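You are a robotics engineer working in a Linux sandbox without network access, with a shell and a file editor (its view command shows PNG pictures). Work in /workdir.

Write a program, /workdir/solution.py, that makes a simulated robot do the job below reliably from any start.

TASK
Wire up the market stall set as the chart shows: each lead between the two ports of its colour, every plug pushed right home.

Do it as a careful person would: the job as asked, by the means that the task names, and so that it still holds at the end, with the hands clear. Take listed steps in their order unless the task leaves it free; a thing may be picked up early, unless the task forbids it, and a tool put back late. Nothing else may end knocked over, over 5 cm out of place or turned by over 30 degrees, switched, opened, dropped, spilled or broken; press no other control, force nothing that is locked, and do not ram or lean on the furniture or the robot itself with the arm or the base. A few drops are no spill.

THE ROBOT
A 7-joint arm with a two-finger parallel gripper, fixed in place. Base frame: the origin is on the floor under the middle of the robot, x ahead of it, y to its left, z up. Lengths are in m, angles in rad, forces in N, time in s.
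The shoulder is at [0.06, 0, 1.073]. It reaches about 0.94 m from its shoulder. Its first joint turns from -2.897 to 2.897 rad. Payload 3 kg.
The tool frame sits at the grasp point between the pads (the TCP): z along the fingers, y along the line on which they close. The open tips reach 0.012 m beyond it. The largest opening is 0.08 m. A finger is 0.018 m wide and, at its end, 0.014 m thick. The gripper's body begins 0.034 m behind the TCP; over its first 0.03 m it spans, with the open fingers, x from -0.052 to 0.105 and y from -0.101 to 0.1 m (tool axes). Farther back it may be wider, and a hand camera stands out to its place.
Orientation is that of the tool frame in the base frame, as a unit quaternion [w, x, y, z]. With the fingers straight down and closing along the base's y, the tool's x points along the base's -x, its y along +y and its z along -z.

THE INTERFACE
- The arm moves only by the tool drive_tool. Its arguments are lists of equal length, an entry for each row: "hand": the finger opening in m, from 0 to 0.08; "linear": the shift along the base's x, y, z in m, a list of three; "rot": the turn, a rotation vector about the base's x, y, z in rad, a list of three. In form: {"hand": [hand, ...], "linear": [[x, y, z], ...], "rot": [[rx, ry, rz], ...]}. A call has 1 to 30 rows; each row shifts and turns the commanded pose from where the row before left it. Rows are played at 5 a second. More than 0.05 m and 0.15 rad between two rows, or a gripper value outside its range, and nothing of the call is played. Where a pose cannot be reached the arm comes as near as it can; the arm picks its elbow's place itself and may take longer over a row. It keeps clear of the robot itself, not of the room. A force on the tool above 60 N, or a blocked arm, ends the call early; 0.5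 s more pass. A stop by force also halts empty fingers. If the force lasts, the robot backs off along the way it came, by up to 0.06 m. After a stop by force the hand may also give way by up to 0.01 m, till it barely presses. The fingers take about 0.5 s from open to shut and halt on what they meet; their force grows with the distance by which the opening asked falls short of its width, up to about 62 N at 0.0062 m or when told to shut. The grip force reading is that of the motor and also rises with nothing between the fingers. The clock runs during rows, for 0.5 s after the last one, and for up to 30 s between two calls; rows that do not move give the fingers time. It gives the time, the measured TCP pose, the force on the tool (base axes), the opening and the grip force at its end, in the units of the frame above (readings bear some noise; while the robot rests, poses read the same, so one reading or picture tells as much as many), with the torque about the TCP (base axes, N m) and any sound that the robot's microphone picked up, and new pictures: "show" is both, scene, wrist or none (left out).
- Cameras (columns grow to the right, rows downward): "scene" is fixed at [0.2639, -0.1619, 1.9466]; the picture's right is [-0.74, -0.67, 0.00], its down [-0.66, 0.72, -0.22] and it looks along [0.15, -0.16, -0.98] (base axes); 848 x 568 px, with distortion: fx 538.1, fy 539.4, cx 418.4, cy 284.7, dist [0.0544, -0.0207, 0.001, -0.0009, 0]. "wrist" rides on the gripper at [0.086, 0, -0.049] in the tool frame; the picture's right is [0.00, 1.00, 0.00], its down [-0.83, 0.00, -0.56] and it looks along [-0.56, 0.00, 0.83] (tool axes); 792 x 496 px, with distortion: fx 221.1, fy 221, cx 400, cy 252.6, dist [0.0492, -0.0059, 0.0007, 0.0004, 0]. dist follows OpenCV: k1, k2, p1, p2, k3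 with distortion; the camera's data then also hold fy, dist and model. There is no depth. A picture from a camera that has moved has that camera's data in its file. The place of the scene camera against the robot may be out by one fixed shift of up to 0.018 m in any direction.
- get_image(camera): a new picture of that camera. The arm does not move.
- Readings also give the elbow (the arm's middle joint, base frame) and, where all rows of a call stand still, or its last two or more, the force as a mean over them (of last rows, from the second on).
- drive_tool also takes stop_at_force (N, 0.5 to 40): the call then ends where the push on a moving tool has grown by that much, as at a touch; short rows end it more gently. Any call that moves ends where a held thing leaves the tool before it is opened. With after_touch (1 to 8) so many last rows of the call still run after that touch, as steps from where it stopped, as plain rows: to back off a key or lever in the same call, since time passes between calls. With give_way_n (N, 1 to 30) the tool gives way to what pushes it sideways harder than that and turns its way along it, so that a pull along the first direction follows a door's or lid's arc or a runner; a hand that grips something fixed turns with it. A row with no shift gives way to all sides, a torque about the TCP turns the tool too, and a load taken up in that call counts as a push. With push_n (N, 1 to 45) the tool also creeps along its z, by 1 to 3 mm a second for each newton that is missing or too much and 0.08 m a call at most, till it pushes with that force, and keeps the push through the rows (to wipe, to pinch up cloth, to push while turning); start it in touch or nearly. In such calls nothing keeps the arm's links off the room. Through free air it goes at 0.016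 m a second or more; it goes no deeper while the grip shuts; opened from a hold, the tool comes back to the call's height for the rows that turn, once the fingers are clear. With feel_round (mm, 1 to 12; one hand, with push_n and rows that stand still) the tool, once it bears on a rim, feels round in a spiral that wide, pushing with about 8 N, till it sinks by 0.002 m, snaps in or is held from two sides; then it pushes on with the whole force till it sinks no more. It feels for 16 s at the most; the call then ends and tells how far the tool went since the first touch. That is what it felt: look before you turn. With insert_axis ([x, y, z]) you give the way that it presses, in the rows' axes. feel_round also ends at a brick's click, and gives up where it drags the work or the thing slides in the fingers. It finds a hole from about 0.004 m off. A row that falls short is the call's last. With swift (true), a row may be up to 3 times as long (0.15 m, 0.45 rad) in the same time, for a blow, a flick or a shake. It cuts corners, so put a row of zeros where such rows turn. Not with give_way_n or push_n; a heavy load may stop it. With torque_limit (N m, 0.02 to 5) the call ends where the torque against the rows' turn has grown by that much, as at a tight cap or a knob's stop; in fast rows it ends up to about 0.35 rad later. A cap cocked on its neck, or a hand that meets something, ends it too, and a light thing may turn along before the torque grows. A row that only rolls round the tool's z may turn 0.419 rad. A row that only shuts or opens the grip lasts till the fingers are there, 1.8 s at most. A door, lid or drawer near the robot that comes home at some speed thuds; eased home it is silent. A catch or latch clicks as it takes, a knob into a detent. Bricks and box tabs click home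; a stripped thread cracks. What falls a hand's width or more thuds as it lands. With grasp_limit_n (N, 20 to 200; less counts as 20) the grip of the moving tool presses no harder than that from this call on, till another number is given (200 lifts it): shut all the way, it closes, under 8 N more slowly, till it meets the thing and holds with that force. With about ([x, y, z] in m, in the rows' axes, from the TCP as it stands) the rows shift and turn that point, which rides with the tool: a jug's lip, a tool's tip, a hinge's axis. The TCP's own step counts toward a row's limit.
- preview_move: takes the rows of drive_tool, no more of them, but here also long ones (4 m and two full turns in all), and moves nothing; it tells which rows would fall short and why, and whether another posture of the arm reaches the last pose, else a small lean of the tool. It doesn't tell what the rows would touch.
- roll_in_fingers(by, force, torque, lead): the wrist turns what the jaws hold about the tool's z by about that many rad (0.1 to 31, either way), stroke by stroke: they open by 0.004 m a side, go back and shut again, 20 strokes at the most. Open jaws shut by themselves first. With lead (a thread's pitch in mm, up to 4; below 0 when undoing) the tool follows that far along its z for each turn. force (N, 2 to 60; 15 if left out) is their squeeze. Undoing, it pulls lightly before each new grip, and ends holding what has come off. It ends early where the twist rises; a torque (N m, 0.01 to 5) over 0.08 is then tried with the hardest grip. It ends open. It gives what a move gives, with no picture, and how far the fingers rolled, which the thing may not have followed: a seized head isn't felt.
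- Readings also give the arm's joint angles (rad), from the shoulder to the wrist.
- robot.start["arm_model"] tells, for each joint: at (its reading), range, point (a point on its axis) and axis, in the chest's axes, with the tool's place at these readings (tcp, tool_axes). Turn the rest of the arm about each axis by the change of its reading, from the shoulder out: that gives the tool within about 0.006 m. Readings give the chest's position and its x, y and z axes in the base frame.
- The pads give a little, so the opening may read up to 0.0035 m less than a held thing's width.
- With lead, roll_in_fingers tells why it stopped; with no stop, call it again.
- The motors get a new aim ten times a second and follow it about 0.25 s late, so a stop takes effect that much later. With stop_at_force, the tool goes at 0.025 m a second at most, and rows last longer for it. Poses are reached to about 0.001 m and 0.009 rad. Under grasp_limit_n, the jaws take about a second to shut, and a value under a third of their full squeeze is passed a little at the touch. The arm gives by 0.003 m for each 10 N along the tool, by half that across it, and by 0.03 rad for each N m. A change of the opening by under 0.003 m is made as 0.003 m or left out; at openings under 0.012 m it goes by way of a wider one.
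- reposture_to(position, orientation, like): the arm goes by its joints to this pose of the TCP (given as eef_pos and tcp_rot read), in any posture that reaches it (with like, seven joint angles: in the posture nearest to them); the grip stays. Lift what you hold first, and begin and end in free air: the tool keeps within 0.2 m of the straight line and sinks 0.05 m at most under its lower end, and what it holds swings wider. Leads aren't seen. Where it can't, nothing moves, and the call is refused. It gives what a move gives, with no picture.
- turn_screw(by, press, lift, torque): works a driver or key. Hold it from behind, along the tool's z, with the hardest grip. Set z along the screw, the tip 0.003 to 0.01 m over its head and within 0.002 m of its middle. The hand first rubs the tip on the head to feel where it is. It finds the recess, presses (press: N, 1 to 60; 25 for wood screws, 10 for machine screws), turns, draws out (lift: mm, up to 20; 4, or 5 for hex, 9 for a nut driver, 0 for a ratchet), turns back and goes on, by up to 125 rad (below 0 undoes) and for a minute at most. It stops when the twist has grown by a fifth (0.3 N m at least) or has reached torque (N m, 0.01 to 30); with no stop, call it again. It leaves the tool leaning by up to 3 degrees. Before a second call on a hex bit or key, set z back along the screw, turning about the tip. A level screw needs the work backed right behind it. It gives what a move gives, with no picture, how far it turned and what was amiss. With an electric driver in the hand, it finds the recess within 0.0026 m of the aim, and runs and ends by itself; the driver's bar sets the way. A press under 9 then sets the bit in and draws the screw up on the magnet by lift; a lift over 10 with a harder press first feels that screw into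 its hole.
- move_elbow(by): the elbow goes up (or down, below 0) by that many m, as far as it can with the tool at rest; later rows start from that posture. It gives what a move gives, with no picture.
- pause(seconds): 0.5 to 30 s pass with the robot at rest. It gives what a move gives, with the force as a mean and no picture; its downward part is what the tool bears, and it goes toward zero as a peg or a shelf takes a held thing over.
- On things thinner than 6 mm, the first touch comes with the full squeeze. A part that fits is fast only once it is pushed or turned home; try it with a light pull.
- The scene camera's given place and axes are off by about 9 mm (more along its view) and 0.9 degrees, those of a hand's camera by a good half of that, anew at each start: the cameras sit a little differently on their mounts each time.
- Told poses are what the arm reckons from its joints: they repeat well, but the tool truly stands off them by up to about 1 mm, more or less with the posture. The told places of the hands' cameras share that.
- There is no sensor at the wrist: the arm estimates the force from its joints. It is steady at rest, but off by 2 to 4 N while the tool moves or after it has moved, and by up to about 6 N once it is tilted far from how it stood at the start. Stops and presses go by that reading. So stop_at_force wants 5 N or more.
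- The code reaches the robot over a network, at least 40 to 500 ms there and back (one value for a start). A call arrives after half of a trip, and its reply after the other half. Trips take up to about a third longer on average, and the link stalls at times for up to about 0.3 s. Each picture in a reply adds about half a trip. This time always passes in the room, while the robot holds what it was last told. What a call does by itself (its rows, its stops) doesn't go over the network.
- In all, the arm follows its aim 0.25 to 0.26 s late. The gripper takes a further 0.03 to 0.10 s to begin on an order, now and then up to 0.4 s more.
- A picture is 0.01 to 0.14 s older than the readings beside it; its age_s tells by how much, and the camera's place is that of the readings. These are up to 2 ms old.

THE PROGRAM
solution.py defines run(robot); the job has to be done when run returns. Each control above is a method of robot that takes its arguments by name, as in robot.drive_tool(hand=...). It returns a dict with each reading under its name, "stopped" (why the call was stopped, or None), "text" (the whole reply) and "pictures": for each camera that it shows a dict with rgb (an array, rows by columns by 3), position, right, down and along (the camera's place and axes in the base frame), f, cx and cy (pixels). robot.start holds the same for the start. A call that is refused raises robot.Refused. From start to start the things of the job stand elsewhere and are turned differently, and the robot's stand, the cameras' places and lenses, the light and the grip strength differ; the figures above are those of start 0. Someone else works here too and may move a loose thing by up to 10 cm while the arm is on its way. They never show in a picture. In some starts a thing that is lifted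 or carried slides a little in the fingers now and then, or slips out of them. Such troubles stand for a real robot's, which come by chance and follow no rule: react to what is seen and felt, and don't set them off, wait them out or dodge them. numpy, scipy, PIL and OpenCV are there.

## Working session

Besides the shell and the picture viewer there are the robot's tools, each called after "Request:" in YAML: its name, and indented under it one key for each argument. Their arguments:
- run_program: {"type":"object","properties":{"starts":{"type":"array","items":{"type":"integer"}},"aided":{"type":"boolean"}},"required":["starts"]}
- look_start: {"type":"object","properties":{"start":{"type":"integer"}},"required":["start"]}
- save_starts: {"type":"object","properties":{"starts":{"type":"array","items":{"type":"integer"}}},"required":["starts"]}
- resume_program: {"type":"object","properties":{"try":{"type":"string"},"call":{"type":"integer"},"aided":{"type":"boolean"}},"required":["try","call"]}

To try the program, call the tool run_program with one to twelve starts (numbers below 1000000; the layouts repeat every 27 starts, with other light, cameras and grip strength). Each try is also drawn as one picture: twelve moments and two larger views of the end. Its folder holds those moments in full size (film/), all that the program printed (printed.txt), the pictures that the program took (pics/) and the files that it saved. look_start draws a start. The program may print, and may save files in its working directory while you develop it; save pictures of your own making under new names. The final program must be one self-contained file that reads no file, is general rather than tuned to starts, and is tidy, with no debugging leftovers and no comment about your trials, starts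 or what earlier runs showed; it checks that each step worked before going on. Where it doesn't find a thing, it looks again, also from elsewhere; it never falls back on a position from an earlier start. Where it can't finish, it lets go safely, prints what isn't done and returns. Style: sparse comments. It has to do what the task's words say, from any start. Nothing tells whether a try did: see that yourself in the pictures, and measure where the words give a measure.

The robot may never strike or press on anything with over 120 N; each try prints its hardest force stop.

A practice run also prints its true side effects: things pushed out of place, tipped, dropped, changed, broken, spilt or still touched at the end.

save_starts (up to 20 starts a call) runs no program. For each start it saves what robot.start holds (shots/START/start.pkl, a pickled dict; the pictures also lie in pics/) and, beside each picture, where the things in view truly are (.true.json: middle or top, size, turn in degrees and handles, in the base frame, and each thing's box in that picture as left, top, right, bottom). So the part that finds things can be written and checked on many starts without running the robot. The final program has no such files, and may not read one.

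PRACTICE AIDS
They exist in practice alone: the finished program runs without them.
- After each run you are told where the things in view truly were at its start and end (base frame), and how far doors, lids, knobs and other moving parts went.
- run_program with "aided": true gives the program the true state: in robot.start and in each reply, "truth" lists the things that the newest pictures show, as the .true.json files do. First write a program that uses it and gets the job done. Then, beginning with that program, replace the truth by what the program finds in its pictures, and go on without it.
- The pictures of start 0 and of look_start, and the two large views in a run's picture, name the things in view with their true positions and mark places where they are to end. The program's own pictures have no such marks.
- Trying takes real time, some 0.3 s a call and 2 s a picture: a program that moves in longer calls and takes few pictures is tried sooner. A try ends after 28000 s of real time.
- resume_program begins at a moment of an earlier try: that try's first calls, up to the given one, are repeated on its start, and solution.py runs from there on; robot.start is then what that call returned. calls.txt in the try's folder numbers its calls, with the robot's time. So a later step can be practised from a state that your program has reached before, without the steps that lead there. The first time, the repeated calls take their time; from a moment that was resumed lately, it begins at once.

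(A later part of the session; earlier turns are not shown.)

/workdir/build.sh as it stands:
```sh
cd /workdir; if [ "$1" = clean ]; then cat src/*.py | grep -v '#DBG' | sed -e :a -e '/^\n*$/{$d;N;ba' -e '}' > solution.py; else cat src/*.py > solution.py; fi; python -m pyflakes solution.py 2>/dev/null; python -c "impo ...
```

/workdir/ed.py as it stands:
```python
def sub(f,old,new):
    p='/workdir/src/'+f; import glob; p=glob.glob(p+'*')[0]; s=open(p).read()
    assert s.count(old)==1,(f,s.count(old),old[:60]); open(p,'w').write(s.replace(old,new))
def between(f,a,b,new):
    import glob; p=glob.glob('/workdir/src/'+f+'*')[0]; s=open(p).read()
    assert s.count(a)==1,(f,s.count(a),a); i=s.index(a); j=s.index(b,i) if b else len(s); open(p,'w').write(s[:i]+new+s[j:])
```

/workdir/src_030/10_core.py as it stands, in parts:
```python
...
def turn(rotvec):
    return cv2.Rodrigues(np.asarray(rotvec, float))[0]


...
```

Request:
run_program:
  starts: [7,9,11,13,14,15,16,18,19,20,21,22]
  aided: true

```text
start 7: the program crashed; ended at 2 s after 1 calls; force stops 0; side effects: none; picture: runs/035_start7/film.png
truly, at the start (base frame, m): orange lead middle [0.673, 0.229, 0.734]; orange plug middle [0.805, 0.24, 0.738], turned -105.0 degrees; orange plug middle [0.772, 0.159, 0.738], turned -101.0 degrees; blue lead middle [0.638, 0.146, 0.735]; blue plug middle [0.756, 0.099, 0.735], turned -132.0 degrees; blue plug middle [0.697, 0.037, 0.736], turned -131.0 degrees; green lead middle [0.595, 0.077, 0.733]; green plug middle [0.678, -0.017, 0.735], turned -159.0 degrees; green plug middle [0.598, -0.048, 0.735], turned -159.0 degrees; yellow lead middle [0.421, -0.128, 0.733]; yellow plug middle [0.539, -0.173, 0.738], turned -131.0 degrees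; yellow plug middle [0.484, -0.239, 0.738], turned -134.0 degrees; red lead middle [0.402, -0.15, 0.734]; red plug middle [0.512, -0.206, 0.736], turned -134.0 degrees; red plug middle [0.453, -0.268, 0.736], turned -137.0 degrees
truly, at the end (base frame, m): orange lead middle [0.673, 0.229, 0.734]; orange plug middle [0.805, 0.24, 0.738], turned -105.0 degrees; orange plug middle [0.772, 0.159, 0.738], turned -101.0 degrees; blue lead middle [0.638, 0.146, 0.735]; blue plug middle [0.756, 0.099, 0.735], turned -132.0 degrees; blue plug middle [0.697, 0.037, 0.736], turned -131.0 degrees; green lead middle [0.595, 0.077, 0.733]; green plug middle [0.678, -0.017, 0.735], turned -159.0 degrees; green plug middle [0.598, -0.048, 0.735], turned -159.0 degrees; yellow lead middle [0.421, -0.128, 0.733]; yellow plug middle [0.539, -0.173, 0.738], turned -131.0 degrees; yellow plug middle [0.484, -0.239, 0.738], turned -134.0 degrees; red lead middle [0.402, -0.15, 0.734]; red plug middle [0.512, -0.206, 0.736], turned -134.0 degrees; red plug middle [0.453, -0.268, 0.736], turned -137.0 degrees; stall till middle [0.824, -0.192, 0.859], turned -125.0 degrees
Traceback (most recent call last):
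  File "solution.py", line 1823, in run
    stall, patches = survey(arm)
                     ~~~~~~^^^^^
  File "solution.py", line 906, in survey
    level, middle, yaw = find_row(arm)
                         ~~~~~~~~^^^^^
  File "solution.py", line 883, in find_row
    second = arm.look(arm.aim + 0.12 * aside, tool_axes(0.5 * out, -0.1), hand=0.08)
  File "solution.py", line 747, in look
    self.go(place, axes, look=True, **options)
    ~~~~~~~^^^^^^^^^^^^^^^^^^^^^^^^^^^^^^^^^^^
  File "solution.py", line 744, in go
    return self.follow([(self.aim if place is None else place, self.aim_axes if axes is None else axes)], **options)
           ~~~~~~~~~~~^^^^^^^^^^^^^^^^^^^^^^^^^^^^^^^^^^^^^^^^^^^^^^^^^^^^^^^^^^^^^^^^^^^^^^^^^^^^^^^^^^^^^^^^^^^^^^
  File "solution.py", line 735, in follow
    self.aim, self.aim_axes = self.aim + row[:3], turn(row[3:]) @ self.aim_axes
                                                  ~~~~^^^^^^^^^
  File "solution.py", line 68, in turn
    return cv2.Rodrigues(np.asarray(rotvec, float))[0]
           ~~~~~~~~~~~~~^^^^^^^^^^^^^^^^^^^^^^^^^^^
cv2.error: OpenCV(4.12.0) /io/opencv/modules/calib3d/src/calibration_base.cpp:131: error: (-2:Unspecified error) in function 'void cv::Rodrigues(cv::InputArray, cv::OutputArray, cv::OutputArray)'
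> Input matrix must be 1x3 or 3x1 for a rotation vector, or 3x3 for a rotation matrix:
>     '((srcSz == Size(3, 1) || srcSz == Size(1, 3)) && srccn == 1) || (srcSz == Size(1, 1) && srccn == 3) || (srcSz == Size(3, 3) && srccn == 1)'
> where
>     'srcSz' is [1 x 4]

start 9: the program crashed; ended at 2 s after 1 calls; force stops 0; side effects: none; picture: runs/035_start9/film.png
truly, at the start (base frame, m): orange lead middle [0.461, 0.445, 0.75]; orange plug middle [0.568, 0.514, 0.754], turned -77.0 degrees; orange plug middle [0.588, 0.43, 0.754], turned -77.0 degrees; blue lead middle [0.429, 0.294, 0.749]; blue plug middle [0.551, 0.327, 0.752], turned -95.0 degrees; blue plug middle [0.544, 0.242, 0.752], turned -95.0 degrees; green lead middle [0.437, 0.088, 0.75]; green plug middle [0.519, 0.184, 0.752], turned -60.0 degrees; green plug middle [0.561, 0.109, 0.752], turned -62.0 degrees; yellow lead middle [0.45, 0.026, 0.751]; yellow plug middle [0.577, 0.043, 0.754], turned -102.0 degrees; yellow plug middle [0.557, -0.041, 0.754], turned -103.0 degrees; red lead middle [0.416, -0.161, 0.75]; red plug middle [0.542, -0.169, 0.753], turned -113.0 degrees; red plug middle [0.508, -0.248, 0.753], turned -113.0 degrees; stall till middle [0.77, 0.161, 0.876], turned -96.0 degrees
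truly, at the end (base frame, m): orange lead middle [0.461, 0.445, 0.75]; orange plug middle [0.568, 0.514, 0.754], turned -77.0 degrees; orange plug middle [0.588, 0.43, 0.754], turned -77.0 degrees; blue lead middle [0.429, 0.294, 0.749]; blue plug middle [0.551, 0.327, 0.752], turned -95.0 degrees; blue plug middle [0.544, 0.242, 0.752], turned -95.0 degrees; green lead middle [0.437, 0.088, 0.75]; green plug middle [0.519, 0.184, 0.752], turned -60.0 degrees; green plug middle [0.561, 0.109, 0.752], turned -62.0 degrees; yellow lead middle [0.45, 0.026, 0.751]; yellow plug middle [0.577, 0.043, 0.754], turned -102.0 degrees; yellow plug middle [0.557, -0.041, 0.754], turned -103.0 degrees; red lead middle [0.416, -0.161, 0.75]; red plug middle [0.542, -0.169, 0.753], turned -113.0 degrees; red plug middle [0.508, -0.248, 0.753], turned -113.0 degrees
Traceback (most recent call last):
  File "solution.py", line 1823, in run
    stall, patches = survey(arm)
                     ~~~~~~^^^^^
  File "solution.py", line 906, in survey
    level, middle, yaw = find_row(arm)
                         ~~~~~~~~^^^^^
  File "solution.py", line 883, in find_row
    second = arm.look(arm.aim + 0.12 * aside, tool_axes(0.5 * out, -0.1), hand=0.08)
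  File "solution.py", line 747, in look
    self.go(place, axes, look=True, **options)
    ~~~~~~~^^^^^^^^^^^^^^^^^^^^^^^^^^^^^^^^^^^
  File "solution.py", line 744, in go
    return self.follow([(self.aim if place is None else place, self.aim_axes if axes is None else axes)], **options)
           ~~~~~~~~~~~^^^^^^^^^^^^^^^^^^^^^^^^^^^^^^^^^^^^^^^^^^^^^^^^^^^^^^^^^^^^^^^^^^^^^^^^^^^^^^^^^^^^^^^^^^^^^^
  File "solution.py", line 735, in follow
    self.aim, self.aim_axes = self.aim + row[:3], turn(row[3:]) @ self.aim_axes
                                                  ~~~~^^^^^^^^^
  File "solution.py", line 68, in turn
    return cv2.Rodrigues(np.asarray(rotvec, float))[0]
           ~~~~~~~~~~~~~^^^^^^^^^^^^^^^^^^^^^^^^^^^
cv2.error: OpenCV(4.12.0) /io/opencv/modules/calib3d/src/calibration_base.cpp:131: error: (-2:Unspecified error) in function 'void cv::Rodrigues(cv::InputArray, cv::OutputArray, cv::OutputArray)'
> Input matrix must be 1x3 or 3x1 for a rotation vector, or 3x3 for a rotation matrix:
>     '((srcSz == Size(3, 1) || srcSz == Size(1, 3)) && srccn == 1) || (srcSz == Size(1, 1) && srccn == 3) || (srcSz == Size(3, 3) && srccn == 1)'
> where
>     'srcSz' is [1 x 4]

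start 11: the program crashed; ended at 2 s after 1 calls; force stops 0; side effects: none; picture: runs/035_start11/film.png
truly, at the start (base frame, m): orange lead middle [0.665, -0.062, 0.739]; orange plug middle [0.73, -0.171, 0.744], turned -169.0 degrees; orange plug middle [0.645, -0.187, 0.744], turned -169.0 degrees; blue lead middle [0.61, -0.193, 0.739]; blue plug middle [0.706, -0.274, 0.741], turned -151.0 degrees; blue plug middle [0.631, -0.317, 0.741], turned -150.0 degrees; green lead middle [0.335, -0.399, 0.739]; green plug middle [0.463, -0.411, 0.741], turned -116.0 degrees; green plug middle [0.419, -0.489, 0.741], turned -113.0 degrees; yellow lead middle [0.264, -0.458, 0.74]; yellow plug middle [0.348, -0.562, 0.744], turned -155.0 degrees; yellow plug middle [0.268, -0.576, 0.744], turned -157.0 degrees; red lead middle [0.165, -0.505, 0.74]; red plug middle [0.226, -0.61, 0.742], turned -172.0 degrees; red plug middle [0.142, -0.634, 0.742], turned -172.0 degrees; stall till middle [0.617, -0.532, 0.865], turned -144.0 degrees
truly, at the end (base frame, m): orange lead middle [0.665, -0.062, 0.739]; orange plug middle [0.73, -0.171, 0.744], turned -169.0 degrees; orange plug middle [0.645, -0.187, 0.744], turned -169.0 degrees; blue lead middle [0.61, -0.193, 0.739]; blue plug middle [0.706, -0.274, 0.741], turned -151.0 degrees; blue plug middle [0.631, -0.317, 0.741], turned -150.0 degrees; green lead middle [0.335, -0.399, 0.739]; green plug middle [0.463, -0.411, 0.741], turned -116.0 degrees; green plug middle [0.419, -0.489, 0.741], turned -113.0 degrees; yellow lead middle [0.264, -0.458, 0.74]; yellow plug middle [0.348, -0.562, 0.744], turned -155.0 degrees; yellow plug middle [0.268, -0.576, 0.744], turned -157.0 degrees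; red lead middle [0.165, -0.505, 0.74]; red plug middle [0.226, -0.61, 0.742], turned -172.0 degrees; red plug middle [0.142, -0.634, 0.742], turned -172.0 degrees
Traceback (most recent call last):
  File "solution.py", line 1823, in run
    stall, patches = survey(arm)
                     ~~~~~~^^^^^
  File "solution.py", line 906, in survey
    level, middle, yaw = find_row(arm)
                         ~~~~~~~~^^^^^
  File "solution.py", line 883, in find_row
    second = arm.look(arm.aim + 0.12 * aside, tool_axes(0.5 * out, -0.1), hand=0.08)
  File "solution.py", line 747, in look
    self.go(place, axes, look=True, **options)
    ~~~~~~~^^^^^^^^^^^^^^^^^^^^^^^^^^^^^^^^^^^
  File "solution.py", line 744, in go
    return self.follow([(self.aim if place is None else place, self.aim_axes if axes is None else axes)], **options)
           ~~~~~~~~~~~^^^^^^^^^^^^^^^^^^^^^^^^^^^^^^^^^^^^^^^^^^^^^^^^^^^^^^^^^^^^^^^^^^^^^^^^^^^^^^^^^^^^^^^^^^^^^^
  File "solution.py", line 735, in follow
    self.aim, self.aim_axes = self.aim + row[:3], turn(row[3:]) @ self.aim_axes
                                                  ~~~~^^^^^^^^^
  File "solution.py", line 68, in turn
    return cv2.Rodrigues(np.asarray(rotvec, float))[0]
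           ~~~~~~~~~~~~~^^^^^^^^^^^^^^^^^^^^^^^^^^^
cv2.error: OpenCV(4.12.0) /io/opencv/modules/calib3d/src/calibration_base.cpp:131: error: (-2:Unspecified error) in function 'void cv::Rodrigues(cv::InputArray, cv::OutputArray, cv::OutputArray)'
> Input matrix must be 1x3 or 3x1 for a rotation vector, or 3x3 for a rotation matrix:
>     '((srcSz == Size(3, 1) || srcSz == Size(1, 3)) && srccn == 1) || (srcSz == Size(1, 1) && srccn == 3) || (srcSz == Size(3, 3) && srccn == 1)'
> where
>     'srcSz' is [1 x 4]

start 13: the program crashed; ended at 2 s after 1 calls; force stops 0; side effects: none; picture: runs/035_start13/film.png
truly, at the start (base frame, m): orange lead middle [0.453, 0.53, 0.752]; orange plug middle [0.567, 0.59, 0.756], turned -81.0 degrees; orange plug middle [0.574, 0.508, 0.756], turned -80.0 degrees; blue lead middle [0.479, 0.42, 0.752]; blue plug middle [0.601, 0.426, 0.753], turned -107.0 degrees; blue plug middle [0.582, 0.343, 0.753], turned -107.0 degrees; green lead middle [0.469, 0.229, 0.752]; green plug middle [0.595, 0.242, 0.753], turned -107.0 degrees; green plug middle [0.569, 0.159, 0.753], turned -107.0 degrees; yellow lead middle [0.342, 0.126, 0.75]; yellow plug middle [0.45, 0.193, 0.756], turned -78.0 degrees; yellow plug middle [0.468, 0.109, 0.756], turned -78.0 degrees; red lead middle [0.446, -0.12, 0.751]; red plug middle [0.572, -0.133, 0.754], turned -116.0 degrees; red plug middle [0.534, -0.211, 0.754], turned -116.0 degrees; battery pack middle [0.715, -0.283, 0.832], turned -86.0 degrees
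truly, at the end (base frame, m): orange lead middle [0.453, 0.53, 0.752]; orange plug middle [0.567, 0.59, 0.756], turned -81.0 degrees; orange plug middle [0.574, 0.508, 0.756], turned -80.0 degrees; blue lead middle [0.479, 0.42, 0.752]; blue plug middle [0.601, 0.426, 0.753], turned -107.0 degrees; blue plug middle [0.582, 0.343, 0.753], turned -107.0 degrees; green lead middle [0.469, 0.229, 0.752]; green plug middle [0.595, 0.242, 0.753], turned -107.0 degrees; green plug middle [0.569, 0.159, 0.753], turned -107.0 degrees; yellow lead middle [0.342, 0.126, 0.75]; yellow plug middle [0.45, 0.193, 0.756], turned -78.0 degrees; yellow plug middle [0.468, 0.109, 0.756], turned -78.0 degrees; red lead middle [0.446, -0.12, 0.751]; red plug middle [0.572, -0.133, 0.754], turned -116.0 degrees; red plug middle [0.534, -0.211, 0.754], turned -116.0 degrees; stall till middle [0.747, 0.195, 0.877], turned -97.0 degrees
Traceback (most recent call last):
  File "solution.py", line 1823, in run
    stall, patches = survey(arm)
                     ~~~~~~^^^^^
  File "solution.py", line 906, in survey
    level, middle, yaw = find_row(arm)
                         ~~~~~~~~^^^^^
  File "solution.py", line 883, in find_row
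    second = arm.look(arm.aim + 0.12 * aside, tool_axes(0.5 * out, -0.1), hand=0.08)
  File "solution.py", line 747, in look
    self.go(place, axes, look=True, **options)
    ~~~~~~~^^^^^^^^^^^^^^^^^^^^^^^^^^^^^^^^^^^
  File "solution.py", line 744, in go
    return self.follow([(self.aim if place is None else place, self.aim_axes if axes is None else axes)], **options)
           ~~~~~~~~~~~^^^^^^^^^^^^^^^^^^^^^^^^^^^^^^^^^^^^^^^^^^^^^^^^^^^^^^^^^^^^^^^^^^^^^^^^^^^^^^^^^^^^^^^^^^^^^^
  File "solution.py", line 735, in follow
    self.aim, self.aim_axes = self.aim + row[:3], turn(row[3:]) @ self.aim_axes
                                                  ~~~~^^^^^^^^^
  File "solution.py", line 68, in turn
    return cv2.Rodrigues(np.asarray(rotvec, float))[0]
           ~~~~~~~~~~~~~^^^^^^^^^^^^^^^^^^^^^^^^^^^
cv2.error: OpenCV(4.12.0) /io/opencv/modules/calib3d/src/calibration_base.cpp:131: error: (-2:Unspecified error) in function 'void cv::Rodrigues(cv::InputArray, cv::OutputArray, cv::OutputArray)'
> Input matrix must be 1x3 or 3x1 for a rotation vector, or 3x3 for a rotation matrix:
>     '((srcSz == Size(3, 1) || srcSz == Size(1, 3)) && srccn == 1) || (srcSz == Size(1, 1) && srccn == 3) || (srcSz == Size(3, 3) && srccn == 1)'
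> where
>     'srcSz' is [1 x 4]

start 14: the program crashed; ended at 2 s after 1 calls; force stops 0; side effects: none; picture: runs/035_start14/film.png
truly, at the start (base frame, m): orange lead middle [0.101, 0.742, 0.748]; orange plug middle [0.187, 0.836, 0.752], turned -62.0 degrees; orange plug middle [0.227, 0.76, 0.752], turned -62.0 degrees; blue lead middle [0.291, 0.537, 0.747]; blue plug middle [0.308, 0.659, 0.75], turned -23.0 degrees; blue plug middle [0.387, 0.624, 0.75], turned -23.0 degrees; green lead middle [0.281, 0.398, 0.747]; green plug middle [0.347, 0.505, 0.75], turned -52.0 degrees; green plug middle [0.4, 0.437, 0.75], turned -52.0 degrees; yellow lead middle [0.4, 0.335, 0.748]; yellow plug middle [0.493, 0.422, 0.752], turned -67.0 degrees; yellow plug middle [0.527, 0.343, 0.752], turned -67.0 degrees; red lead middle [0.493, 0.145, 0.748]; red plug middle [0.594, 0.221, 0.751], turned -73.0 degrees; red plug middle [0.619, 0.138, 0.751], turned -73.0 degrees; stall till middle [0.56, 0.606, 0.874], turned -56.0 degrees
truly, at the end (base frame, m): orange lead middle [0.101, 0.742, 0.748]; orange plug middle [0.187, 0.836, 0.752], turned -62.0 degrees; orange plug middle [0.227, 0.76, 0.752], turned -62.0 degrees; blue lead middle [0.291, 0.537, 0.747]; blue plug middle [0.308, 0.659, 0.75], turned -23.0 degrees; blue plug middle [0.387, 0.624, 0.75], turned -23.0 degrees; green lead middle [0.281, 0.398, 0.747]; green plug middle [0.347, 0.505, 0.75], turned -52.0 degrees; green plug middle [0.4, 0.437, 0.75], turned -52.0 degrees; yellow lead middle [0.4, 0.335, 0.748]; yellow plug middle [0.493, 0.422, 0.752], turned -67.0 degrees; yellow plug middle [0.527, 0.343, 0.752], turned -67.0 degrees; red lead middle [0.493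, 0.145, 0.748]; red plug middle [0.594, 0.221, 0.751], turned -73.0 degrees; red plug middle [0.619, 0.138, 0.751], turned -73.0 degrees; battery pack middle [0.845, 0.243, 0.829], turned -46.0 degrees
Traceback (most recent call last):
  File "solution.py", line 1823, in run
    stall, patches = survey(arm)
                     ~~~~~~^^^^^
  File "solution.py", line 906, in survey
    level, middle, yaw = find_row(arm)
                         ~~~~~~~~^^^^^
  File "solution.py", line 883, in find_row
    second = arm.look(arm.aim + 0.12 * aside, tool_axes(0.5 * out, -0.1), hand=0.08)
  File "solution.py", line 747, in look
    self.go(place, axes, look=True, **options)
    ~~~~~~~^^^^^^^^^^^^^^^^^^^^^^^^^^^^^^^^^^^
  File "solution.py", line 744, in go
    return self.follow([(self.aim if place is None else place, self.aim_axes if axes is None else axes)], **options)
           ~~~~~~~~~~~^^^^^^^^^^^^^^^^^^^^^^^^^^^^^^^^^^^^^^^^^^^^^^^^^^^^^^^^^^^^^^^^^^^^^^^^^^^^^^^^^^^^^^^^^^^^^^
  File "solution.py", line 735, in follow
    self.aim, self.aim_axes = self.aim + row[:3], turn(row[3:]) @ self.aim_axes
                                                  ~~~~^^^^^^^^^
  File "solution.py", line 68, in turn
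    return cv2.Rodrigues(np.asarray(rotvec, float))[0]
           ~~~~~~~~~~~~~^^^^^^^^^^^^^^^^^^^^^^^^^^^
cv2.error: OpenCV(4.12.0) /io/opencv/modules/calib3d/src/calibration_base.cpp:131: error: (-2:Unspecified error) in function 'void cv::Rodrigues(cv::InputArray, cv::OutputArray, cv::OutputArray)'
> Input matrix must be 1x3 or 3x1 for a rotation vector, or 3x3 for a rotation matrix:
>     '((srcSz == Size(3, 1) || srcSz == Size(1, 3)) && srccn == 1) || (srcSz == Size(1, 1) && srccn == 3) || (srcSz == Size(3, 3) && srccn == 1)'
> where
>     'srcSz' is [1 x 4]

start 15: the program crashed; ended at 2 s after 1 calls; force stops 0; side effects: none; picture: runs/035_start15/film.png
truly, at the start (base frame, m): orange lead middle [0.721, 0.034, 0.75]; orange plug middle [0.805, -0.062, 0.755], turned -159.0 degrees; orange plug middle [0.724, -0.094, 0.755], turned -159.0 degrees; blue lead middle [0.554, -0.077, 0.75]; blue plug middle [0.675, -0.111, 0.753], turned -126.0 degrees; blue plug middle [0.625, -0.181, 0.753], turned -126.0 degrees; green lead middle [0.449, -0.288, 0.752]; green plug middle [0.529, -0.387, 0.753], turned -164.0 degrees; green plug middle [0.447, -0.411, 0.753], turned -164.0 degrees; yellow lead middle [0.426, -0.132, 0.75]; yellow plug middle [0.496, -0.238, 0.755], turned -166.0 degrees; yellow plug middle [0.412, -0.258, 0.755], turned -166.0 degrees; red lead middle [0.179, -0.39, 0.75]; red plug middle [0.304, -0.41, 0.754], turned -119.0 degrees; red plug middle [0.261, -0.485, 0.754], turned -119.0 degrees; battery pack middle [0.326, -0.736, 0.831], turned -139.0 degrees
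truly, at the end (base frame, m): orange lead middle [0.721, 0.034, 0.75]; orange plug middle [0.805, -0.062, 0.755], turned -159.0 degrees; orange plug middle [0.724, -0.094, 0.755], turned -159.0 degrees; blue lead middle [0.554, -0.077, 0.75]; blue plug middle [0.675, -0.111, 0.753], turned -126.0 degrees; blue plug middle [0.625, -0.181, 0.753], turned -126.0 degrees; green lead middle [0.449, -0.288, 0.752]; green plug middle [0.529, -0.387, 0.753], turned -164.0 degrees; green plug middle [0.447, -0.411, 0.753], turned -164.0 degrees; yellow lead middle [0.426, -0.132, 0.75]; yellow plug middle [0.496, -0.238, 0.755], turned -166.0 degrees; yellow plug middle [0.412, -0.258, 0.755], turned -166.0 degrees; red lead middle [0.179, -0.39, 0.75]; red plug middle [0.304, -0.41, 0.754], turned -119.0 degrees; red plug middle [0.261, -0.485, 0.754], turned -119.0 degrees; battery pack middle [0.326, -0.736, 0.831], turned -139.0 degrees
Traceback (most recent call last):
  File "solution.py", line 1823, in run
    stall, patches = survey(arm)
                     ~~~~~~^^^^^
  File "solution.py", line 906, in survey
    level, middle, yaw = find_row(arm)
                         ~~~~~~~~^^^^^
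  File "solution.py", line 883, in find_row
    second = arm.look(arm.aim + 0.12 * aside, tool_axes(0.5 * out, -0.1), hand=0.08)
  File "solution.py", line 747, in look
    self.go(place, axes, look=True, **options)
    ~~~~~~~^^^^^^^^^^^^^^^^^^^^^^^^^^^^^^^^^^^
  File "solution.py", line 744, in go
    return self.follow([(self.aim if place is None else place, self.aim_axes if axes is None else axes)], **options)
           ~~~~~~~~~~~^^^^^^^^^^^^^^^^^^^^^^^^^^^^^^^^^^^^^^^^^^^^^^^^^^^^^^^^^^^^^^^^^^^^^^^^^^^^^^^^^^^^^^^^^^^^^^
  File "solution.py", line 735, in follow
    self.aim, self.aim_axes = self.aim + row[:3], turn(row[3:]) @ self.aim_axes
                                                  ~~~~^^^^^^^^^
  File "solution.py", line 68, in turn
    return cv2.Rodrigues(np.asarray(rotvec, float))[0]
           ~~~~~~~~~~~~~^^^^^^^^^^^^^^^^^^^^^^^^^^^
cv2.error: OpenCV(4.12.0) /io/opencv/modules/calib3d/src/calibration_base.cpp:131: error: (-2:Unspecified error) in function 'void cv::Rodrigues(cv::InputArray, cv::OutputArray, cv::OutputArray)'
> Input matrix must be 1x3 or 3x1 for a rotation vector, or 3x3 for a rotation matrix:
>     '((srcSz == Size(3, 1) || srcSz == Size(1, 3)) && srccn == 1) || (srcSz == Size(1, 1) && srccn == 3) || (srcSz == Size(3, 3) && srccn == 1)'
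> where
>     'srcSz' is [1 x 4]

start 16: the program crashed; ended at 2 s after 1 calls; force stops 0; side effects: none; picture: runs/035_start16/film.png
truly, at the start (base frame, m): orange lead middle [0.548, 0.432, 0.751]; orange plug middle [0.623, 0.533, 0.755], turned -56.0 degrees; orange plug middle [0.674, 0.463, 0.755], turned -62.0 degrees; blue lead middle [0.537, 0.378, 0.75]; blue plug middle [0.663, 0.392, 0.753], turned -100.0 degrees; blue plug middle [0.641, 0.311, 0.752], turned -103.0 degrees; green lead middle [0.571, 0.119, 0.75]; green plug middle [0.691, 0.157, 0.752], turned -92.0 degrees; green plug middle [0.688, 0.071, 0.752], turned -92.0 degrees; yellow lead middle [0.437, 0.116, 0.748]; yellow plug middle [0.545, 0.183, 0.755], turned -78.0 degrees; yellow plug middle [0.563, 0.099, 0.755], turned -78.0 degrees; red lead middle [0.619, -0.191, 0.75]; red plug middle [0.716, -0.111, 0.753], turned -70.0 degrees; red plug middle [0.745, -0.191, 0.753], turned -70.0 degrees
truly, at the end (base frame, m): orange lead middle [0.548, 0.432, 0.751]; orange plug middle [0.623, 0.533, 0.755], turned -56.0 degrees; orange plug middle [0.674, 0.463, 0.755], turned -62.0 degrees; blue lead middle [0.537, 0.378, 0.75]; blue plug middle [0.663, 0.392, 0.753], turned -100.0 degrees; blue plug middle [0.641, 0.311, 0.752], turned -103.0 degrees; green lead middle [0.571, 0.119, 0.75]; green plug middle [0.691, 0.157, 0.752], turned -92.0 degrees; green plug middle [0.688, 0.071, 0.752], turned -92.0 degrees; yellow lead middle [0.437, 0.116, 0.748]; yellow plug middle [0.545, 0.183, 0.755], turned -78.0 degrees; yellow plug middle [0.563, 0.099, 0.755], turned -78.0 degrees; red lead middle [0.619, -0.191, 0.75]; red plug middle [0.716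, -0.111, 0.753], turned -70.0 degrees; red plug middle [0.745, -0.191, 0.753], turned -70.0 degrees
Traceback (most recent call last):
  File "solution.py", line 1823, in run
    stall, patches = survey(arm)
                     ~~~~~~^^^^^
  File "solution.py", line 906, in survey
    level, middle, yaw = find_row(arm)
                         ~~~~~~~~^^^^^
  File "solution.py", line 883, in find_row
    second = arm.look(arm.aim + 0.12 * aside, tool_axes(0.5 * out, -0.1), hand=0.08)
  File "solution.py", line 747, in look
    self.go(place, axes, look=True, **options)
    ~~~~~~~^^^^^^^^^^^^^^^^^^^^^^^^^^^^^^^^^^^
  File "solution.py", line 744, in go
    return self.follow([(self.aim if place is None else place, self.aim_axes if axes is None else axes)], **options)
           ~~~~~~~~~~~^^^^^^^^^^^^^^^^^^^^^^^^^^^^^^^^^^^^^^^^^^^^^^^^^^^^^^^^^^^^^^^^^^^^^^^^^^^^^^^^^^^^^^^^^^^^^^
  File "solution.py", line 735, in follow
    self.aim, self.aim_axes = self.aim + row[:3], turn(row[3:]) @ self.aim_axes
                                                  ~~~~^^^^^^^^^
  File "solution.py", line 68, in turn
    return cv2.Rodrigues(np.asarray(rotvec, float))[0]
           ~~~~~~~~~~~~~^^^^^^^^^^^^^^^^^^^^^^^^^^^
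cv2.error: OpenCV(4.12.0) /io/opencv/modules/calib3d/src/calibration_base.cpp:131: error: (-2:Unspecified error) in function 'void cv::Rodrigues(cv::InputArray, cv::OutputArray, cv::OutputArray)'
> Input matrix must be 1x3 or 3x1 for a rotation vector, or 3x3 for a rotation matrix:
>     '((srcSz == Size(3, 1) || srcSz == Size(1, 3)) && srccn == 1) || (srcSz == Size(1, 1) && srccn == 3) || (srcSz == Size(3, 3) && srccn == 1)'
> where
>     'srcSz' is [1 x 4]

start 18: the program crashed; ended at 2 s after 1 calls; force stops 0; side effects: none; picture: runs/035_start18/film.png
truly, at the start (base frame, m): orange lead middle [0.38, 0.59, 0.747]; orange plug middle [0.5, 0.631, 0.751], turned -91.0 degrees; orange plug middle [0.499, 0.545, 0.751], turned -91.0 degrees; blue lead middle [0.448, 0.517, 0.746]; blue plug middle [0.565, 0.564, 0.749], turned -88.0 degrees; blue plug middle [0.567, 0.478, 0.749], turned -88.0 degrees; green lead middle [0.422, 0.312, 0.746]; green plug middle [0.548, 0.326, 0.749], turned -104.0 degrees; green plug middle [0.527, 0.242, 0.749], turned -104.0 degrees; yellow lead middle [0.45, 0.055, 0.747]; yellow plug middle [0.561, 0.115, 0.751], turned -81.0 degrees; yellow plug middle [0.575, 0.03, 0.751], turned -81.0 degrees; red lead middle [0.361, -0.018, 0.746]; red plug middle [0.48, 0.023, 0.75], turned -91.0 degrees; red plug middle [0.479, -0.063, 0.75], turned -91.0 degrees
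truly, at the end (base frame, m): orange lead middle [0.38, 0.59, 0.747]; orange plug middle [0.5, 0.631, 0.751], turned -91.0 degrees; orange plug middle [0.499, 0.545, 0.751], turned -91.0 degrees; blue lead middle [0.448, 0.517, 0.746]; blue plug middle [0.565, 0.564, 0.749], turned -88.0 degrees; blue plug middle [0.567, 0.478, 0.749], turned -88.0 degrees; green lead middle [0.422, 0.312, 0.746]; green plug middle [0.548, 0.326, 0.749], turned -104.0 degrees; green plug middle [0.527, 0.242, 0.749], turned -104.0 degrees; yellow lead middle [0.45, 0.055, 0.747]; yellow plug middle [0.561, 0.115, 0.751], turned -81.0 degrees; yellow plug middle [0.575, 0.03, 0.751], turned -81.0 degrees; red lead middle [0.361, -0.018, 0.746]; red plug middle [0.48, 0.023, 0.75], turned -91.0 degrees; red plug middle [0.479, -0.063, 0.75], turned -91.0 degrees
Traceback (most recent call last):
  File "solution.py", line 1823, in run
    stall, patches = survey(arm)
                     ~~~~~~^^^^^
  File "solution.py", line 906, in survey
    level, middle, yaw = find_row(arm)
                         ~~~~~~~~^^^^^
  File "solution.py", line 883, in find_row
    second = arm.look(arm.aim + 0.12 * aside, tool_axes(0.5 * out, -0.1), hand=0.08)
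  File "solution.py", line 747, in look
    self.go(place, axes, look=True, **options)
    ~~~~~~~^^^^^^^^^^^^^^^^^^^^^^^^^^^^^^^^^^^
  File "solution.py", line 744, in go
    return self.follow([(self.aim if place is None else place, self.aim_axes if axes is None else axes)], **options)
           ~~~~~~~~~~~^^^^^^^^^^^^^^^^^^^^^^^^^^^^^^^^^^^^^^^^^^^^^^^^^^^^^^^^^^^^^^^^^^^^^^^^^^^^^^^^^^^^^^^^^^^^^^
  File "solution.py", line 735, in follow
    self.aim, self.aim_axes = self.aim + row[:3], turn(row[3:]) @ self.aim_axes
                                                  ~~~~^^^^^^^^^
  File "solution.py", line 68, in turn
    return cv2.Rodrigues(np.asarray(rotvec, float))[0]
           ~~~~~~~~~~~~~^^^^^^^^^^^^^^^^^^^^^^^^^^^
cv2.error: OpenCV(4.12.0) /io/opencv/modules/calib3d/src/calibration_base.cpp:131: error: (-2:Unspecified error) in function 'void cv::Rodrigues(cv::InputArray, cv::OutputArray, cv::OutputArray)'
> Input matrix must be 1x3 or 3x1 for a rotation vector, or 3x3 for a rotation matrix:
>     '((srcSz == Size(3, 1) || srcSz == Size(1, 3)) && srccn == 1) || (srcSz == Size(1, 1) && srccn == 3) || (srcSz == Size(3, 3) && srccn == 1)'
> where
>     'srcSz' is [1 x 4]

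start 19: the program crashed; ended at 2 s after 1 calls; force stops 0; side effects: none; picture: runs/035_start19/film.png
truly, at the start (base frame, m): orange lead middle [0.387, 0.35, 0.749]; orange plug middle [0.513, 0.367, 0.757], turned -102.0 degrees; orange plug middle [0.495, 0.283, 0.757], turned -102.0 degrees; blue lead middle [0.463, 0.165, 0.752]; blue plug middle [0.59, 0.158, 0.754], turned -113.0 degrees; blue plug middle [0.553, 0.08, 0.754], turned -112.0 degrees; green lead middle [0.467, 0.18, 0.753]; green plug middle [0.582, 0.209, 0.754], turned -96.0 degrees; green plug middle [0.588, 0.126, 0.754], turned -100.0 degrees; yellow lead middle [0.37, -0.124, 0.752]; yellow plug middle [0.467, -0.042, 0.757], turned -70.0 degrees; yellow plug middle [0.497, -0.123, 0.757], turned -70.0 degrees; red lead middle [0.4, -0.319, 0.752]; red plug middle [0.517, -0.271, 0.755], turned -88.0 degrees; red plug middle [0.521, -0.357, 0.755], turned -88.0 degrees
truly, at the end (base frame, m): orange lead middle [0.387, 0.35, 0.749]; orange plug middle [0.513, 0.367, 0.757], turned -102.0 degrees; orange plug middle [0.495, 0.283, 0.757], turned -102.0 degrees; blue lead middle [0.463, 0.165, 0.752]; blue plug middle [0.59, 0.158, 0.754], turned -113.0 degrees; blue plug middle [0.553, 0.08, 0.754], turned -112.0 degrees; green lead middle [0.467, 0.18, 0.753]; green plug middle [0.582, 0.209, 0.754], turned -96.0 degrees; green plug middle [0.588, 0.126, 0.754], turned -100.0 degrees; yellow lead middle [0.37, -0.124, 0.752]; yellow plug middle [0.467, -0.042, 0.757], turned -70.0 degrees; yellow plug middle [0.497, -0.123, 0.757], turned -70.0 degrees; red lead middle [0.4, -0.319, 0.752]; red plug middle [0.517, -0.271, 0.755], turned -88.0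 degrees; red plug middle [0.521, -0.357, 0.755], turned -88.0 degrees; stall till middle [0.746, 0.042, 0.878], turned -109.0 degrees
Traceback (most recent call last):
  File "solution.py", line 1823, in run
    stall, patches = survey(arm)
                     ~~~~~~^^^^^
  File "solution.py", line 906, in survey
    level, middle, yaw = find_row(arm)
                         ~~~~~~~~^^^^^
  File "solution.py", line 883, in find_row
    second = arm.look(arm.aim + 0.12 * aside, tool_axes(0.5 * out, -0.1), hand=0.08)
  File "solution.py", line 747, in look
    self.go(place, axes, look=True, **options)
    ~~~~~~~^^^^^^^^^^^^^^^^^^^^^^^^^^^^^^^^^^^
  File "solution.py", line 744, in go
    return self.follow([(self.aim if place is None else place, self.aim_axes if axes is None else axes)], **options)
           ~~~~~~~~~~~^^^^^^^^^^^^^^^^^^^^^^^^^^^^^^^^^^^^^^^^^^^^^^^^^^^^^^^^^^^^^^^^^^^^^^^^^^^^^^^^^^^^^^^^^^^^^^
  File "solution.py", line 735, in follow
    self.aim, self.aim_axes = self.aim + row[:3], turn(row[3:]) @ self.aim_axes
                                                  ~~~~^^^^^^^^^
  File "solution.py", line 68, in turn
    return cv2.Rodrigues(np.asarray(rotvec, float))[0]
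           ~~~~~~~~~~~~~^^^^^^^^^^^^^^^^^^^^^^^^^^^
cv2.error: OpenCV(4.12.0) /io/opencv/modules/calib3d/src/calibration_base.cpp:131: error: (-2:Unspecified error) in function 'void cv::Rodrigues(cv::InputArray, cv::OutputArray, cv::OutputArray)'
> Input matrix must be 1x3 or 3x1 for a rotation vector, or 3x3 for a rotation matrix:
>     '((srcSz == Size(3, 1) || srcSz == Size(1, 3)) && srccn == 1) || (srcSz == Size(1, 1) && srccn == 3) || (srcSz == Size(3, 3) && srccn == 1)'
> where
>     'srcSz' is [1 x 4]

start 20: the program crashed; ended at 2 s after 1 calls; force stops 0; side effects: none; picture: runs/035_start20/film.png
truly, at the start (base frame, m): orange lead middle [0.444, 0.516, 0.733]; orange plug middle [0.547, 0.59, 0.738], turned -74.0 degrees; orange plug middle [0.571, 0.508, 0.738], turned -74.0 degrees; blue lead middle [0.506, 0.356, 0.733]; blue plug middle [0.615, 0.419, 0.736], turned -80.0 degrees; blue plug middle [0.63, 0.335, 0.736], turned -80.0 degrees; green lead middle [0.475, 0.165, 0.733]; green plug middle [0.575, 0.242, 0.736], turned -73.0 degrees; green plug middle [0.601, 0.16, 0.736], turned -73.0 degrees; yellow lead middle [0.546, -0.018, 0.734]; yellow plug middle [0.673, 0.0, 0.738], turned -104.0 degrees; yellow plug middle [0.652, -0.084, 0.738], turned -101.0 degrees; red lead middle [0.471, 0.006, 0.733]; red plug middle [0.594, 0.042, 0.737], turned -96.0 degrees; red plug middle [0.586, -0.043, 0.737], turned -95.0 degrees
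truly, at the end (base frame, m): orange lead middle [0.444, 0.516, 0.733]; orange plug middle [0.547, 0.59, 0.738], turned -74.0 degrees; orange plug middle [0.571, 0.508, 0.738], turned -74.0 degrees; blue lead middle [0.506, 0.356, 0.733]; blue plug middle [0.615, 0.419, 0.736], turned -80.0 degrees; blue plug middle [0.63, 0.335, 0.736], turned -80.0 degrees; green lead middle [0.475, 0.165, 0.733]; green plug middle [0.575, 0.242, 0.736], turned -73.0 degrees; green plug middle [0.601, 0.16, 0.736], turned -73.0 degrees; yellow lead middle [0.546, -0.018, 0.734]; yellow plug middle [0.673, 0.0, 0.738], turned -104.0 degrees; yellow plug middle [0.652, -0.084, 0.738], turned -101.0 degrees; red lead middle [0.471, 0.006, 0.733]; red plug middle [0.594, 0.042, 0.737], turned -96.0 degrees; red plug middle [0.586, -0.043, 0.737], turned -95.0 degrees
Traceback (most recent call last):
  File "solution.py", line 1823, in run
    stall, patches = survey(arm)
                     ~~~~~~^^^^^
  File "solution.py", line 906, in survey
    level, middle, yaw = find_row(arm)
                         ~~~~~~~~^^^^^
  File "solution.py", line 883, in find_row
    second = arm.look(arm.aim + 0.12 * aside, tool_axes(0.5 * out, -0.1), hand=0.08)
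  File "solution.py", line 747, in look
    self.go(place, axes, look=True, **options)
    ~~~~~~~^^^^^^^^^^^^^^^^^^^^^^^^^^^^^^^^^^^
  File "solution.py", line 744, in go
    return self.follow([(self.aim if place is None else place, self.aim_axes if axes is None else axes)], **options)
           ~~~~~~~~~~~^^^^^^^^^^^^^^^^^^^^^^^^^^^^^^^^^^^^^^^^^^^^^^^^^^^^^^^^^^^^^^^^^^^^^^^^^^^^^^^^^^^^^^^^^^^^^^
  File "solution.py", line 735, in follow
    self.aim, self.aim_axes = self.aim + row[:3], turn(row[3:]) @ self.aim_axes
                                                  ~~~~^^^^^^^^^
  File "solution.py", line 68, in turn
    return cv2.Rodrigues(np.asarray(rotvec, float))[0]
           ~~~~~~~~~~~~~^^^^^^^^^^^^^^^^^^^^^^^^^^^
cv2.error: OpenCV(4.12.0) /io/opencv/modules/calib3d/src/calibration_base.cpp:131: error: (-2:Unspecified error) in function 'void cv::Rodrigues(cv::InputArray, cv::OutputArray, cv::OutputArray)'
> Input matrix must be 1x3 or 3x1 for a rotation vector, or 3x3 for a rotation matrix:
>     '((srcSz == Size(3, 1) || srcSz == Size(1, 3)) && srccn == 1) || (srcSz == Size(1, 1) && srccn == 3) || (srcSz == Size(3, 3) && srccn == 1)'
> where
>     'srcSz' is [1 x 4]

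start 21: the program crashed; ended at 2 s after 1 calls; force stops 0; side effects: none; picture: runs/035_start21/film.png
truly, at the start (base frame, m): orange lead middle [0.534, 0.43, 0.736]; orange plug middle [0.66, 0.446, 0.741], turned -102.0 degrees; orange plug middle [0.642, 0.362, 0.741], turned -102.0 degrees; blue lead middle [0.537, 0.213, 0.736]; blue plug middle [0.615, 0.308, 0.739], turned -64.0 degrees; blue plug middle [0.663, 0.235, 0.739], turned -58.0 degrees; green lead middle [0.538, 0.188, 0.738]; green plug middle [0.666, 0.178, 0.74], turned -119.0 degrees; green plug middle [0.625, 0.103, 0.739], turned -113.0 degrees; yellow lead middle [0.455, -0.057, 0.736]; yellow plug middle [0.571, -0.004, 0.741], turned -85.0 degrees; yellow plug middle [0.578, -0.09, 0.741], turned -85.0 degrees; red lead middle [0.311, -0.109, 0.733]; red plug middle [0.433, -0.076, 0.74], turned -94.0 degrees; red plug middle [0.425, -0.162, 0.74], turned -95.0 degrees; stall till middle [0.782, 0.075, 0.863], turned -101.0 degrees
truly, at the end (base frame, m): orange lead middle [0.534, 0.43, 0.736]; orange plug middle [0.66, 0.446, 0.741], turned -102.0 degrees; orange plug middle [0.642, 0.362, 0.741], turned -102.0 degrees; blue lead middle [0.537, 0.213, 0.736]; blue plug middle [0.615, 0.308, 0.739], turned -64.0 degrees; blue plug middle [0.663, 0.235, 0.739], turned -58.0 degrees; green lead middle [0.538, 0.188, 0.738]; green plug middle [0.666, 0.178, 0.74], turned -119.0 degrees; green plug middle [0.625, 0.103, 0.739], turned -113.0 degrees; yellow lead middle [0.455, -0.057, 0.736]; yellow plug middle [0.571, -0.004, 0.741], turned -85.0 degrees; yellow plug middle [0.578, -0.09, 0.741], turned -85.0 degrees; red lead middle [0.311, -0.109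, 0.733]; red plug middle [0.433, -0.076, 0.74], turned -94.0 degrees; red plug middle [0.425, -0.162, 0.74], turned -95.0 degrees; stall till middle [0.782, 0.075, 0.863], turned -101.0 degrees
Traceback (most recent call last):
  File "solution.py", line 1823, in run
    stall, patches = survey(arm)
                     ~~~~~~^^^^^
  File "solution.py", line 906, in survey
    level, middle, yaw = find_row(arm)
                         ~~~~~~~~^^^^^
  File "solution.py", line 883, in find_row
    second = arm.look(arm.aim + 0.12 * aside, tool_axes(0.5 * out, -0.1), hand=0.08)
  File "solution.py", line 747, in look
    self.go(place, axes, look=True, **options)
    ~~~~~~~^^^^^^^^^^^^^^^^^^^^^^^^^^^^^^^^^^^
  File "solution.py", line 744, in go
    return self.follow([(self.aim if place is None else place, self.aim_axes if axes is None else axes)], **options)
           ~~~~~~~~~~~^^^^^^^^^^^^^^^^^^^^^^^^^^^^^^^^^^^^^^^^^^^^^^^^^^^^^^^^^^^^^^^^^^^^^^^^^^^^^^^^^^^^^^^^^^^^^^
  File "solution.py", line 735, in follow
    self.aim, self.aim_axes = self.aim + row[:3], turn(row[3:]) @ self.aim_axes
                                                  ~~~~^^^^^^^^^
  File "solution.py", line 68, in turn
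    return cv2.Rodrigues(np.asarray(rotvec, float))[0]
           ~~~~~~~~~~~~~^^^^^^^^^^^^^^^^^^^^^^^^^^^
cv2.error: OpenCV(4.12.0) /io/opencv/modules/calib3d/src/calibration_base.cpp:131: error: (-2:Unspecified error) in function 'void cv::Rodrigues(cv::InputArray, cv::OutputArray, cv::OutputArray)'
> Input matrix must be 1x3 or 3x1 for a rotation vector, or 3x3 for a rotation matrix:
>     '((srcSz == Size(3, 1) || srcSz == Size(1, 3)) && srccn == 1) || (srcSz == Size(1, 1) && srccn == 3) || (srcSz == Size(3, 3) && srccn == 1)'
> where
>     'srcSz' is [1 x 4]

start 22: the program crashed; ended at 2 s after 1 calls; force stops 0; side effects: none; picture: runs/035_start22/film.png
truly, at the start (base frame, m): orange lead middle [0.14, 0.522, 0.737]; orange plug middle [0.166, 0.647, 0.742], turned -32.0 degrees; orange plug middle [0.239, 0.602, 0.742], turned -32.0 degrees; blue lead middle [0.208, 0.381, 0.737]; blue plug middle [0.279, 0.485, 0.74], turned -54.0 degrees; blue plug middle [0.329, 0.415, 0.74], turned -54.0 degrees; green lead middle [0.491, 0.221, 0.737]; green plug middle [0.457, 0.342, 0.74], turned -4.0 degrees; green plug middle [0.542, 0.335, 0.74], turned -4.0 degrees; yellow lead middle [0.496, 0.128, 0.738]; yellow plug middle [0.487, 0.255, 0.742], turned -16.0 degrees; yellow plug middle [0.57, 0.231, 0.742], turned -16.0 degrees; red lead middle [0.591, 0.046, 0.737]; red plug middle [0.618, 0.169, 0.741], turned -32.0 degrees; red plug middle [0.69, 0.122, 0.741], turned -32.0 degrees; stall till middle [0.55, 0.532, 0.864], turned -40.0 degrees
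truly, at the end (base frame, m): orange lead middle [0.14, 0.522, 0.737]; orange plug middle [0.166, 0.647, 0.742], turned -32.0 degrees; orange plug middle [0.239, 0.602, 0.742], turned -32.0 degrees; blue lead middle [0.208, 0.381, 0.737]; blue plug middle [0.279, 0.485, 0.74], turned -54.0 degrees; blue plug middle [0.329, 0.415, 0.74], turned -54.0 degrees; green lead middle [0.491, 0.221, 0.737]; green plug middle [0.457, 0.342, 0.74], turned -4.0 degrees; green plug middle [0.542, 0.335, 0.74], turned -4.0 degrees; yellow lead middle [0.496, 0.128, 0.738]; yellow plug middle [0.487, 0.255, 0.742], turned -16.0 degrees; yellow plug middle [0.57, 0.231, 0.742], turned -16.0 degrees; red lead middle [0.591, 0.046, 0.737]; red plug middle [0.618, 0.169, 0.741], turned -32.0 degrees; red plug middle [0.69, 0.122, 0.741], turned -32.0 degrees; stall till middle [0.55, 0.532, 0.864], turned -40.0 degrees
Traceback (most recent call last):
  File "solution.py", line 1823, in run
    stall, patches = survey(arm)
                     ~~~~~~^^^^^
  File "solution.py", line 906, in survey
    level, middle, yaw = find_row(arm)
                         ~~~~~~~~^^^^^
  File "solution.py", line 883, in find_row
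    second = arm.look(arm.aim + 0.12 * aside, tool_axes(0.5 * out, -0.1), hand=0.08)
  File "solution.py", line 747, in look
    self.go(place, axes, look=True, **options)
    ~~~~~~~^^^^^^^^^^^^^^^^^^^^^^^^^^^^^^^^^^^
  File "solution.py", line 744, in go
    return self.follow([(self.aim if place is None else place, self.aim_axes if axes is None else axes)], **options)
           ~~~~~~~~~~~^^^^^^^^^^^^^^^^^^^^^^^^^^^^^^^^^^^^^^^^^^^^^^^^^^^^^^^^^^^^^^^^^^^^^^^^^^^^^^^^^^^^^^^^^^^^^^
  File "solution.py", line 735, in follow
    self.aim, self.aim_axes = self.aim + row[:3], turn(row[3:]) @ self.aim_axes
                                                  ~~~~^^^^^^^^^
  File "solution.py", line 68, in turn
    return cv2.Rodrigues(np.asarray(rotvec, float))[0]
           ~~~~~~~~~~~~~^^^^^^^^^^^^^^^^^^^^^^^^^^^
cv2.error: OpenCV(4.12.0) /io/opencv/modules/calib3d/src/calibration_base.cpp:131: error: (-2:Unspecified error) in function 'void cv::Rodrigues(cv::InputArray, cv::OutputArray, cv::OutputArray)'
> Input matrix must be 1x3 or 3x1 for a rotation vector, or 3x3 for a rotation matrix:
>     '((srcSz == Size(3, 1) || srcSz == Size(1, 3)) && srccn == 1) || (srcSz == Size(1, 1) && srccn == 3) || (srcSz == Size(3, 3) && srccn == 1)'
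> where
>     'srcSz' is [1 x 4]
```

```bash
cd /workdir && python - <<'EOF'
from ed import *
sub('40','turn(row[3:]) @ self.aim_axes','turn(row[3:6]) @ self.aim_axes')
EOF
sh build.sh; python lint.py | grep -v "unused local" | head; rm -rf runs/035_*
```

```text
1861 solution.py
undefined set()
unused set()
unread attrs {'score', 'off', 'grown'}
long lines 3
```

Request:
run_program:
  starts: [7]
  aided: true

```text
start 7: the program ran to its end; ended at 780 s after 436 calls; force stops 0; side effects: none; picture: runs/036_start7/film.png
truly, at the start (base frame, m): orange lead middle [0.673, 0.229, 0.734]; orange plug middle [0.805, 0.24, 0.738], turned -105.0 degrees; orange plug middle [0.772, 0.159, 0.738], turned -101.0 degrees; blue lead middle [0.638, 0.146, 0.735]; blue plug middle [0.756, 0.099, 0.735], turned -132.0 degrees; blue plug middle [0.697, 0.037, 0.736], turned -131.0 degrees; green lead middle [0.595, 0.077, 0.733]; green plug middle [0.678, -0.017, 0.735], turned -159.0 degrees; green plug middle [0.598, -0.048, 0.735], turned -159.0 degrees; yellow lead middle [0.421, -0.128, 0.733]; yellow plug middle [0.539, -0.173, 0.738], turned -131.0 degrees; yellow plug middle [0.484, -0.239, 0.738], turned -134.0 degrees; red lead middle [0.402, -0.15, 0.734]; red plug middle [0.512, -0.206, 0.736], turned -134.0 degrees; red plug middle [0.453, -0.268, 0.736], turned -137.0 degrees
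truly, at the end (base frame, m): orange lead middle [0.795, 0.146, 0.75]; orange plug middle [0.935, 0.165, 0.77], turned -116.0 degrees; orange plug middle [0.874, 0.06, 0.77], turned -124.0 degrees; blue lead middle [0.72, 0.041, 0.749]; blue plug middle [0.839, 0.012, 0.77], turned -125.0 degrees; blue plug middle [0.773, -0.082, 0.77], turned -125.0 degrees; green lead middle [0.595, -0.141, 0.75]; green plug middle [0.738, -0.132, 0.77], turned -125.0 degrees; green plug middle [0.635, -0.278, 0.77], turned -127.0 degrees; yellow lead middle [0.552, -0.212, 0.748]; yellow plug middle [0.706, -0.182, 0.77], turned -124.0 degrees; yellow plug middle [0.577, -0.366, 0.77], turned -125.0 degrees; red lead middle [0.449, -0.417, 0.751]; red plug middle [0.54, -0.414, 0.771], turned -125.0 degrees; red plug middle [0.557, -0.52, 0.77], turned -137.0 degrees; battery pack middle [0.606, -0.631, 0.814], turned -137.0 degrees
Not done: no plug is home in the drawer's orange port.
```

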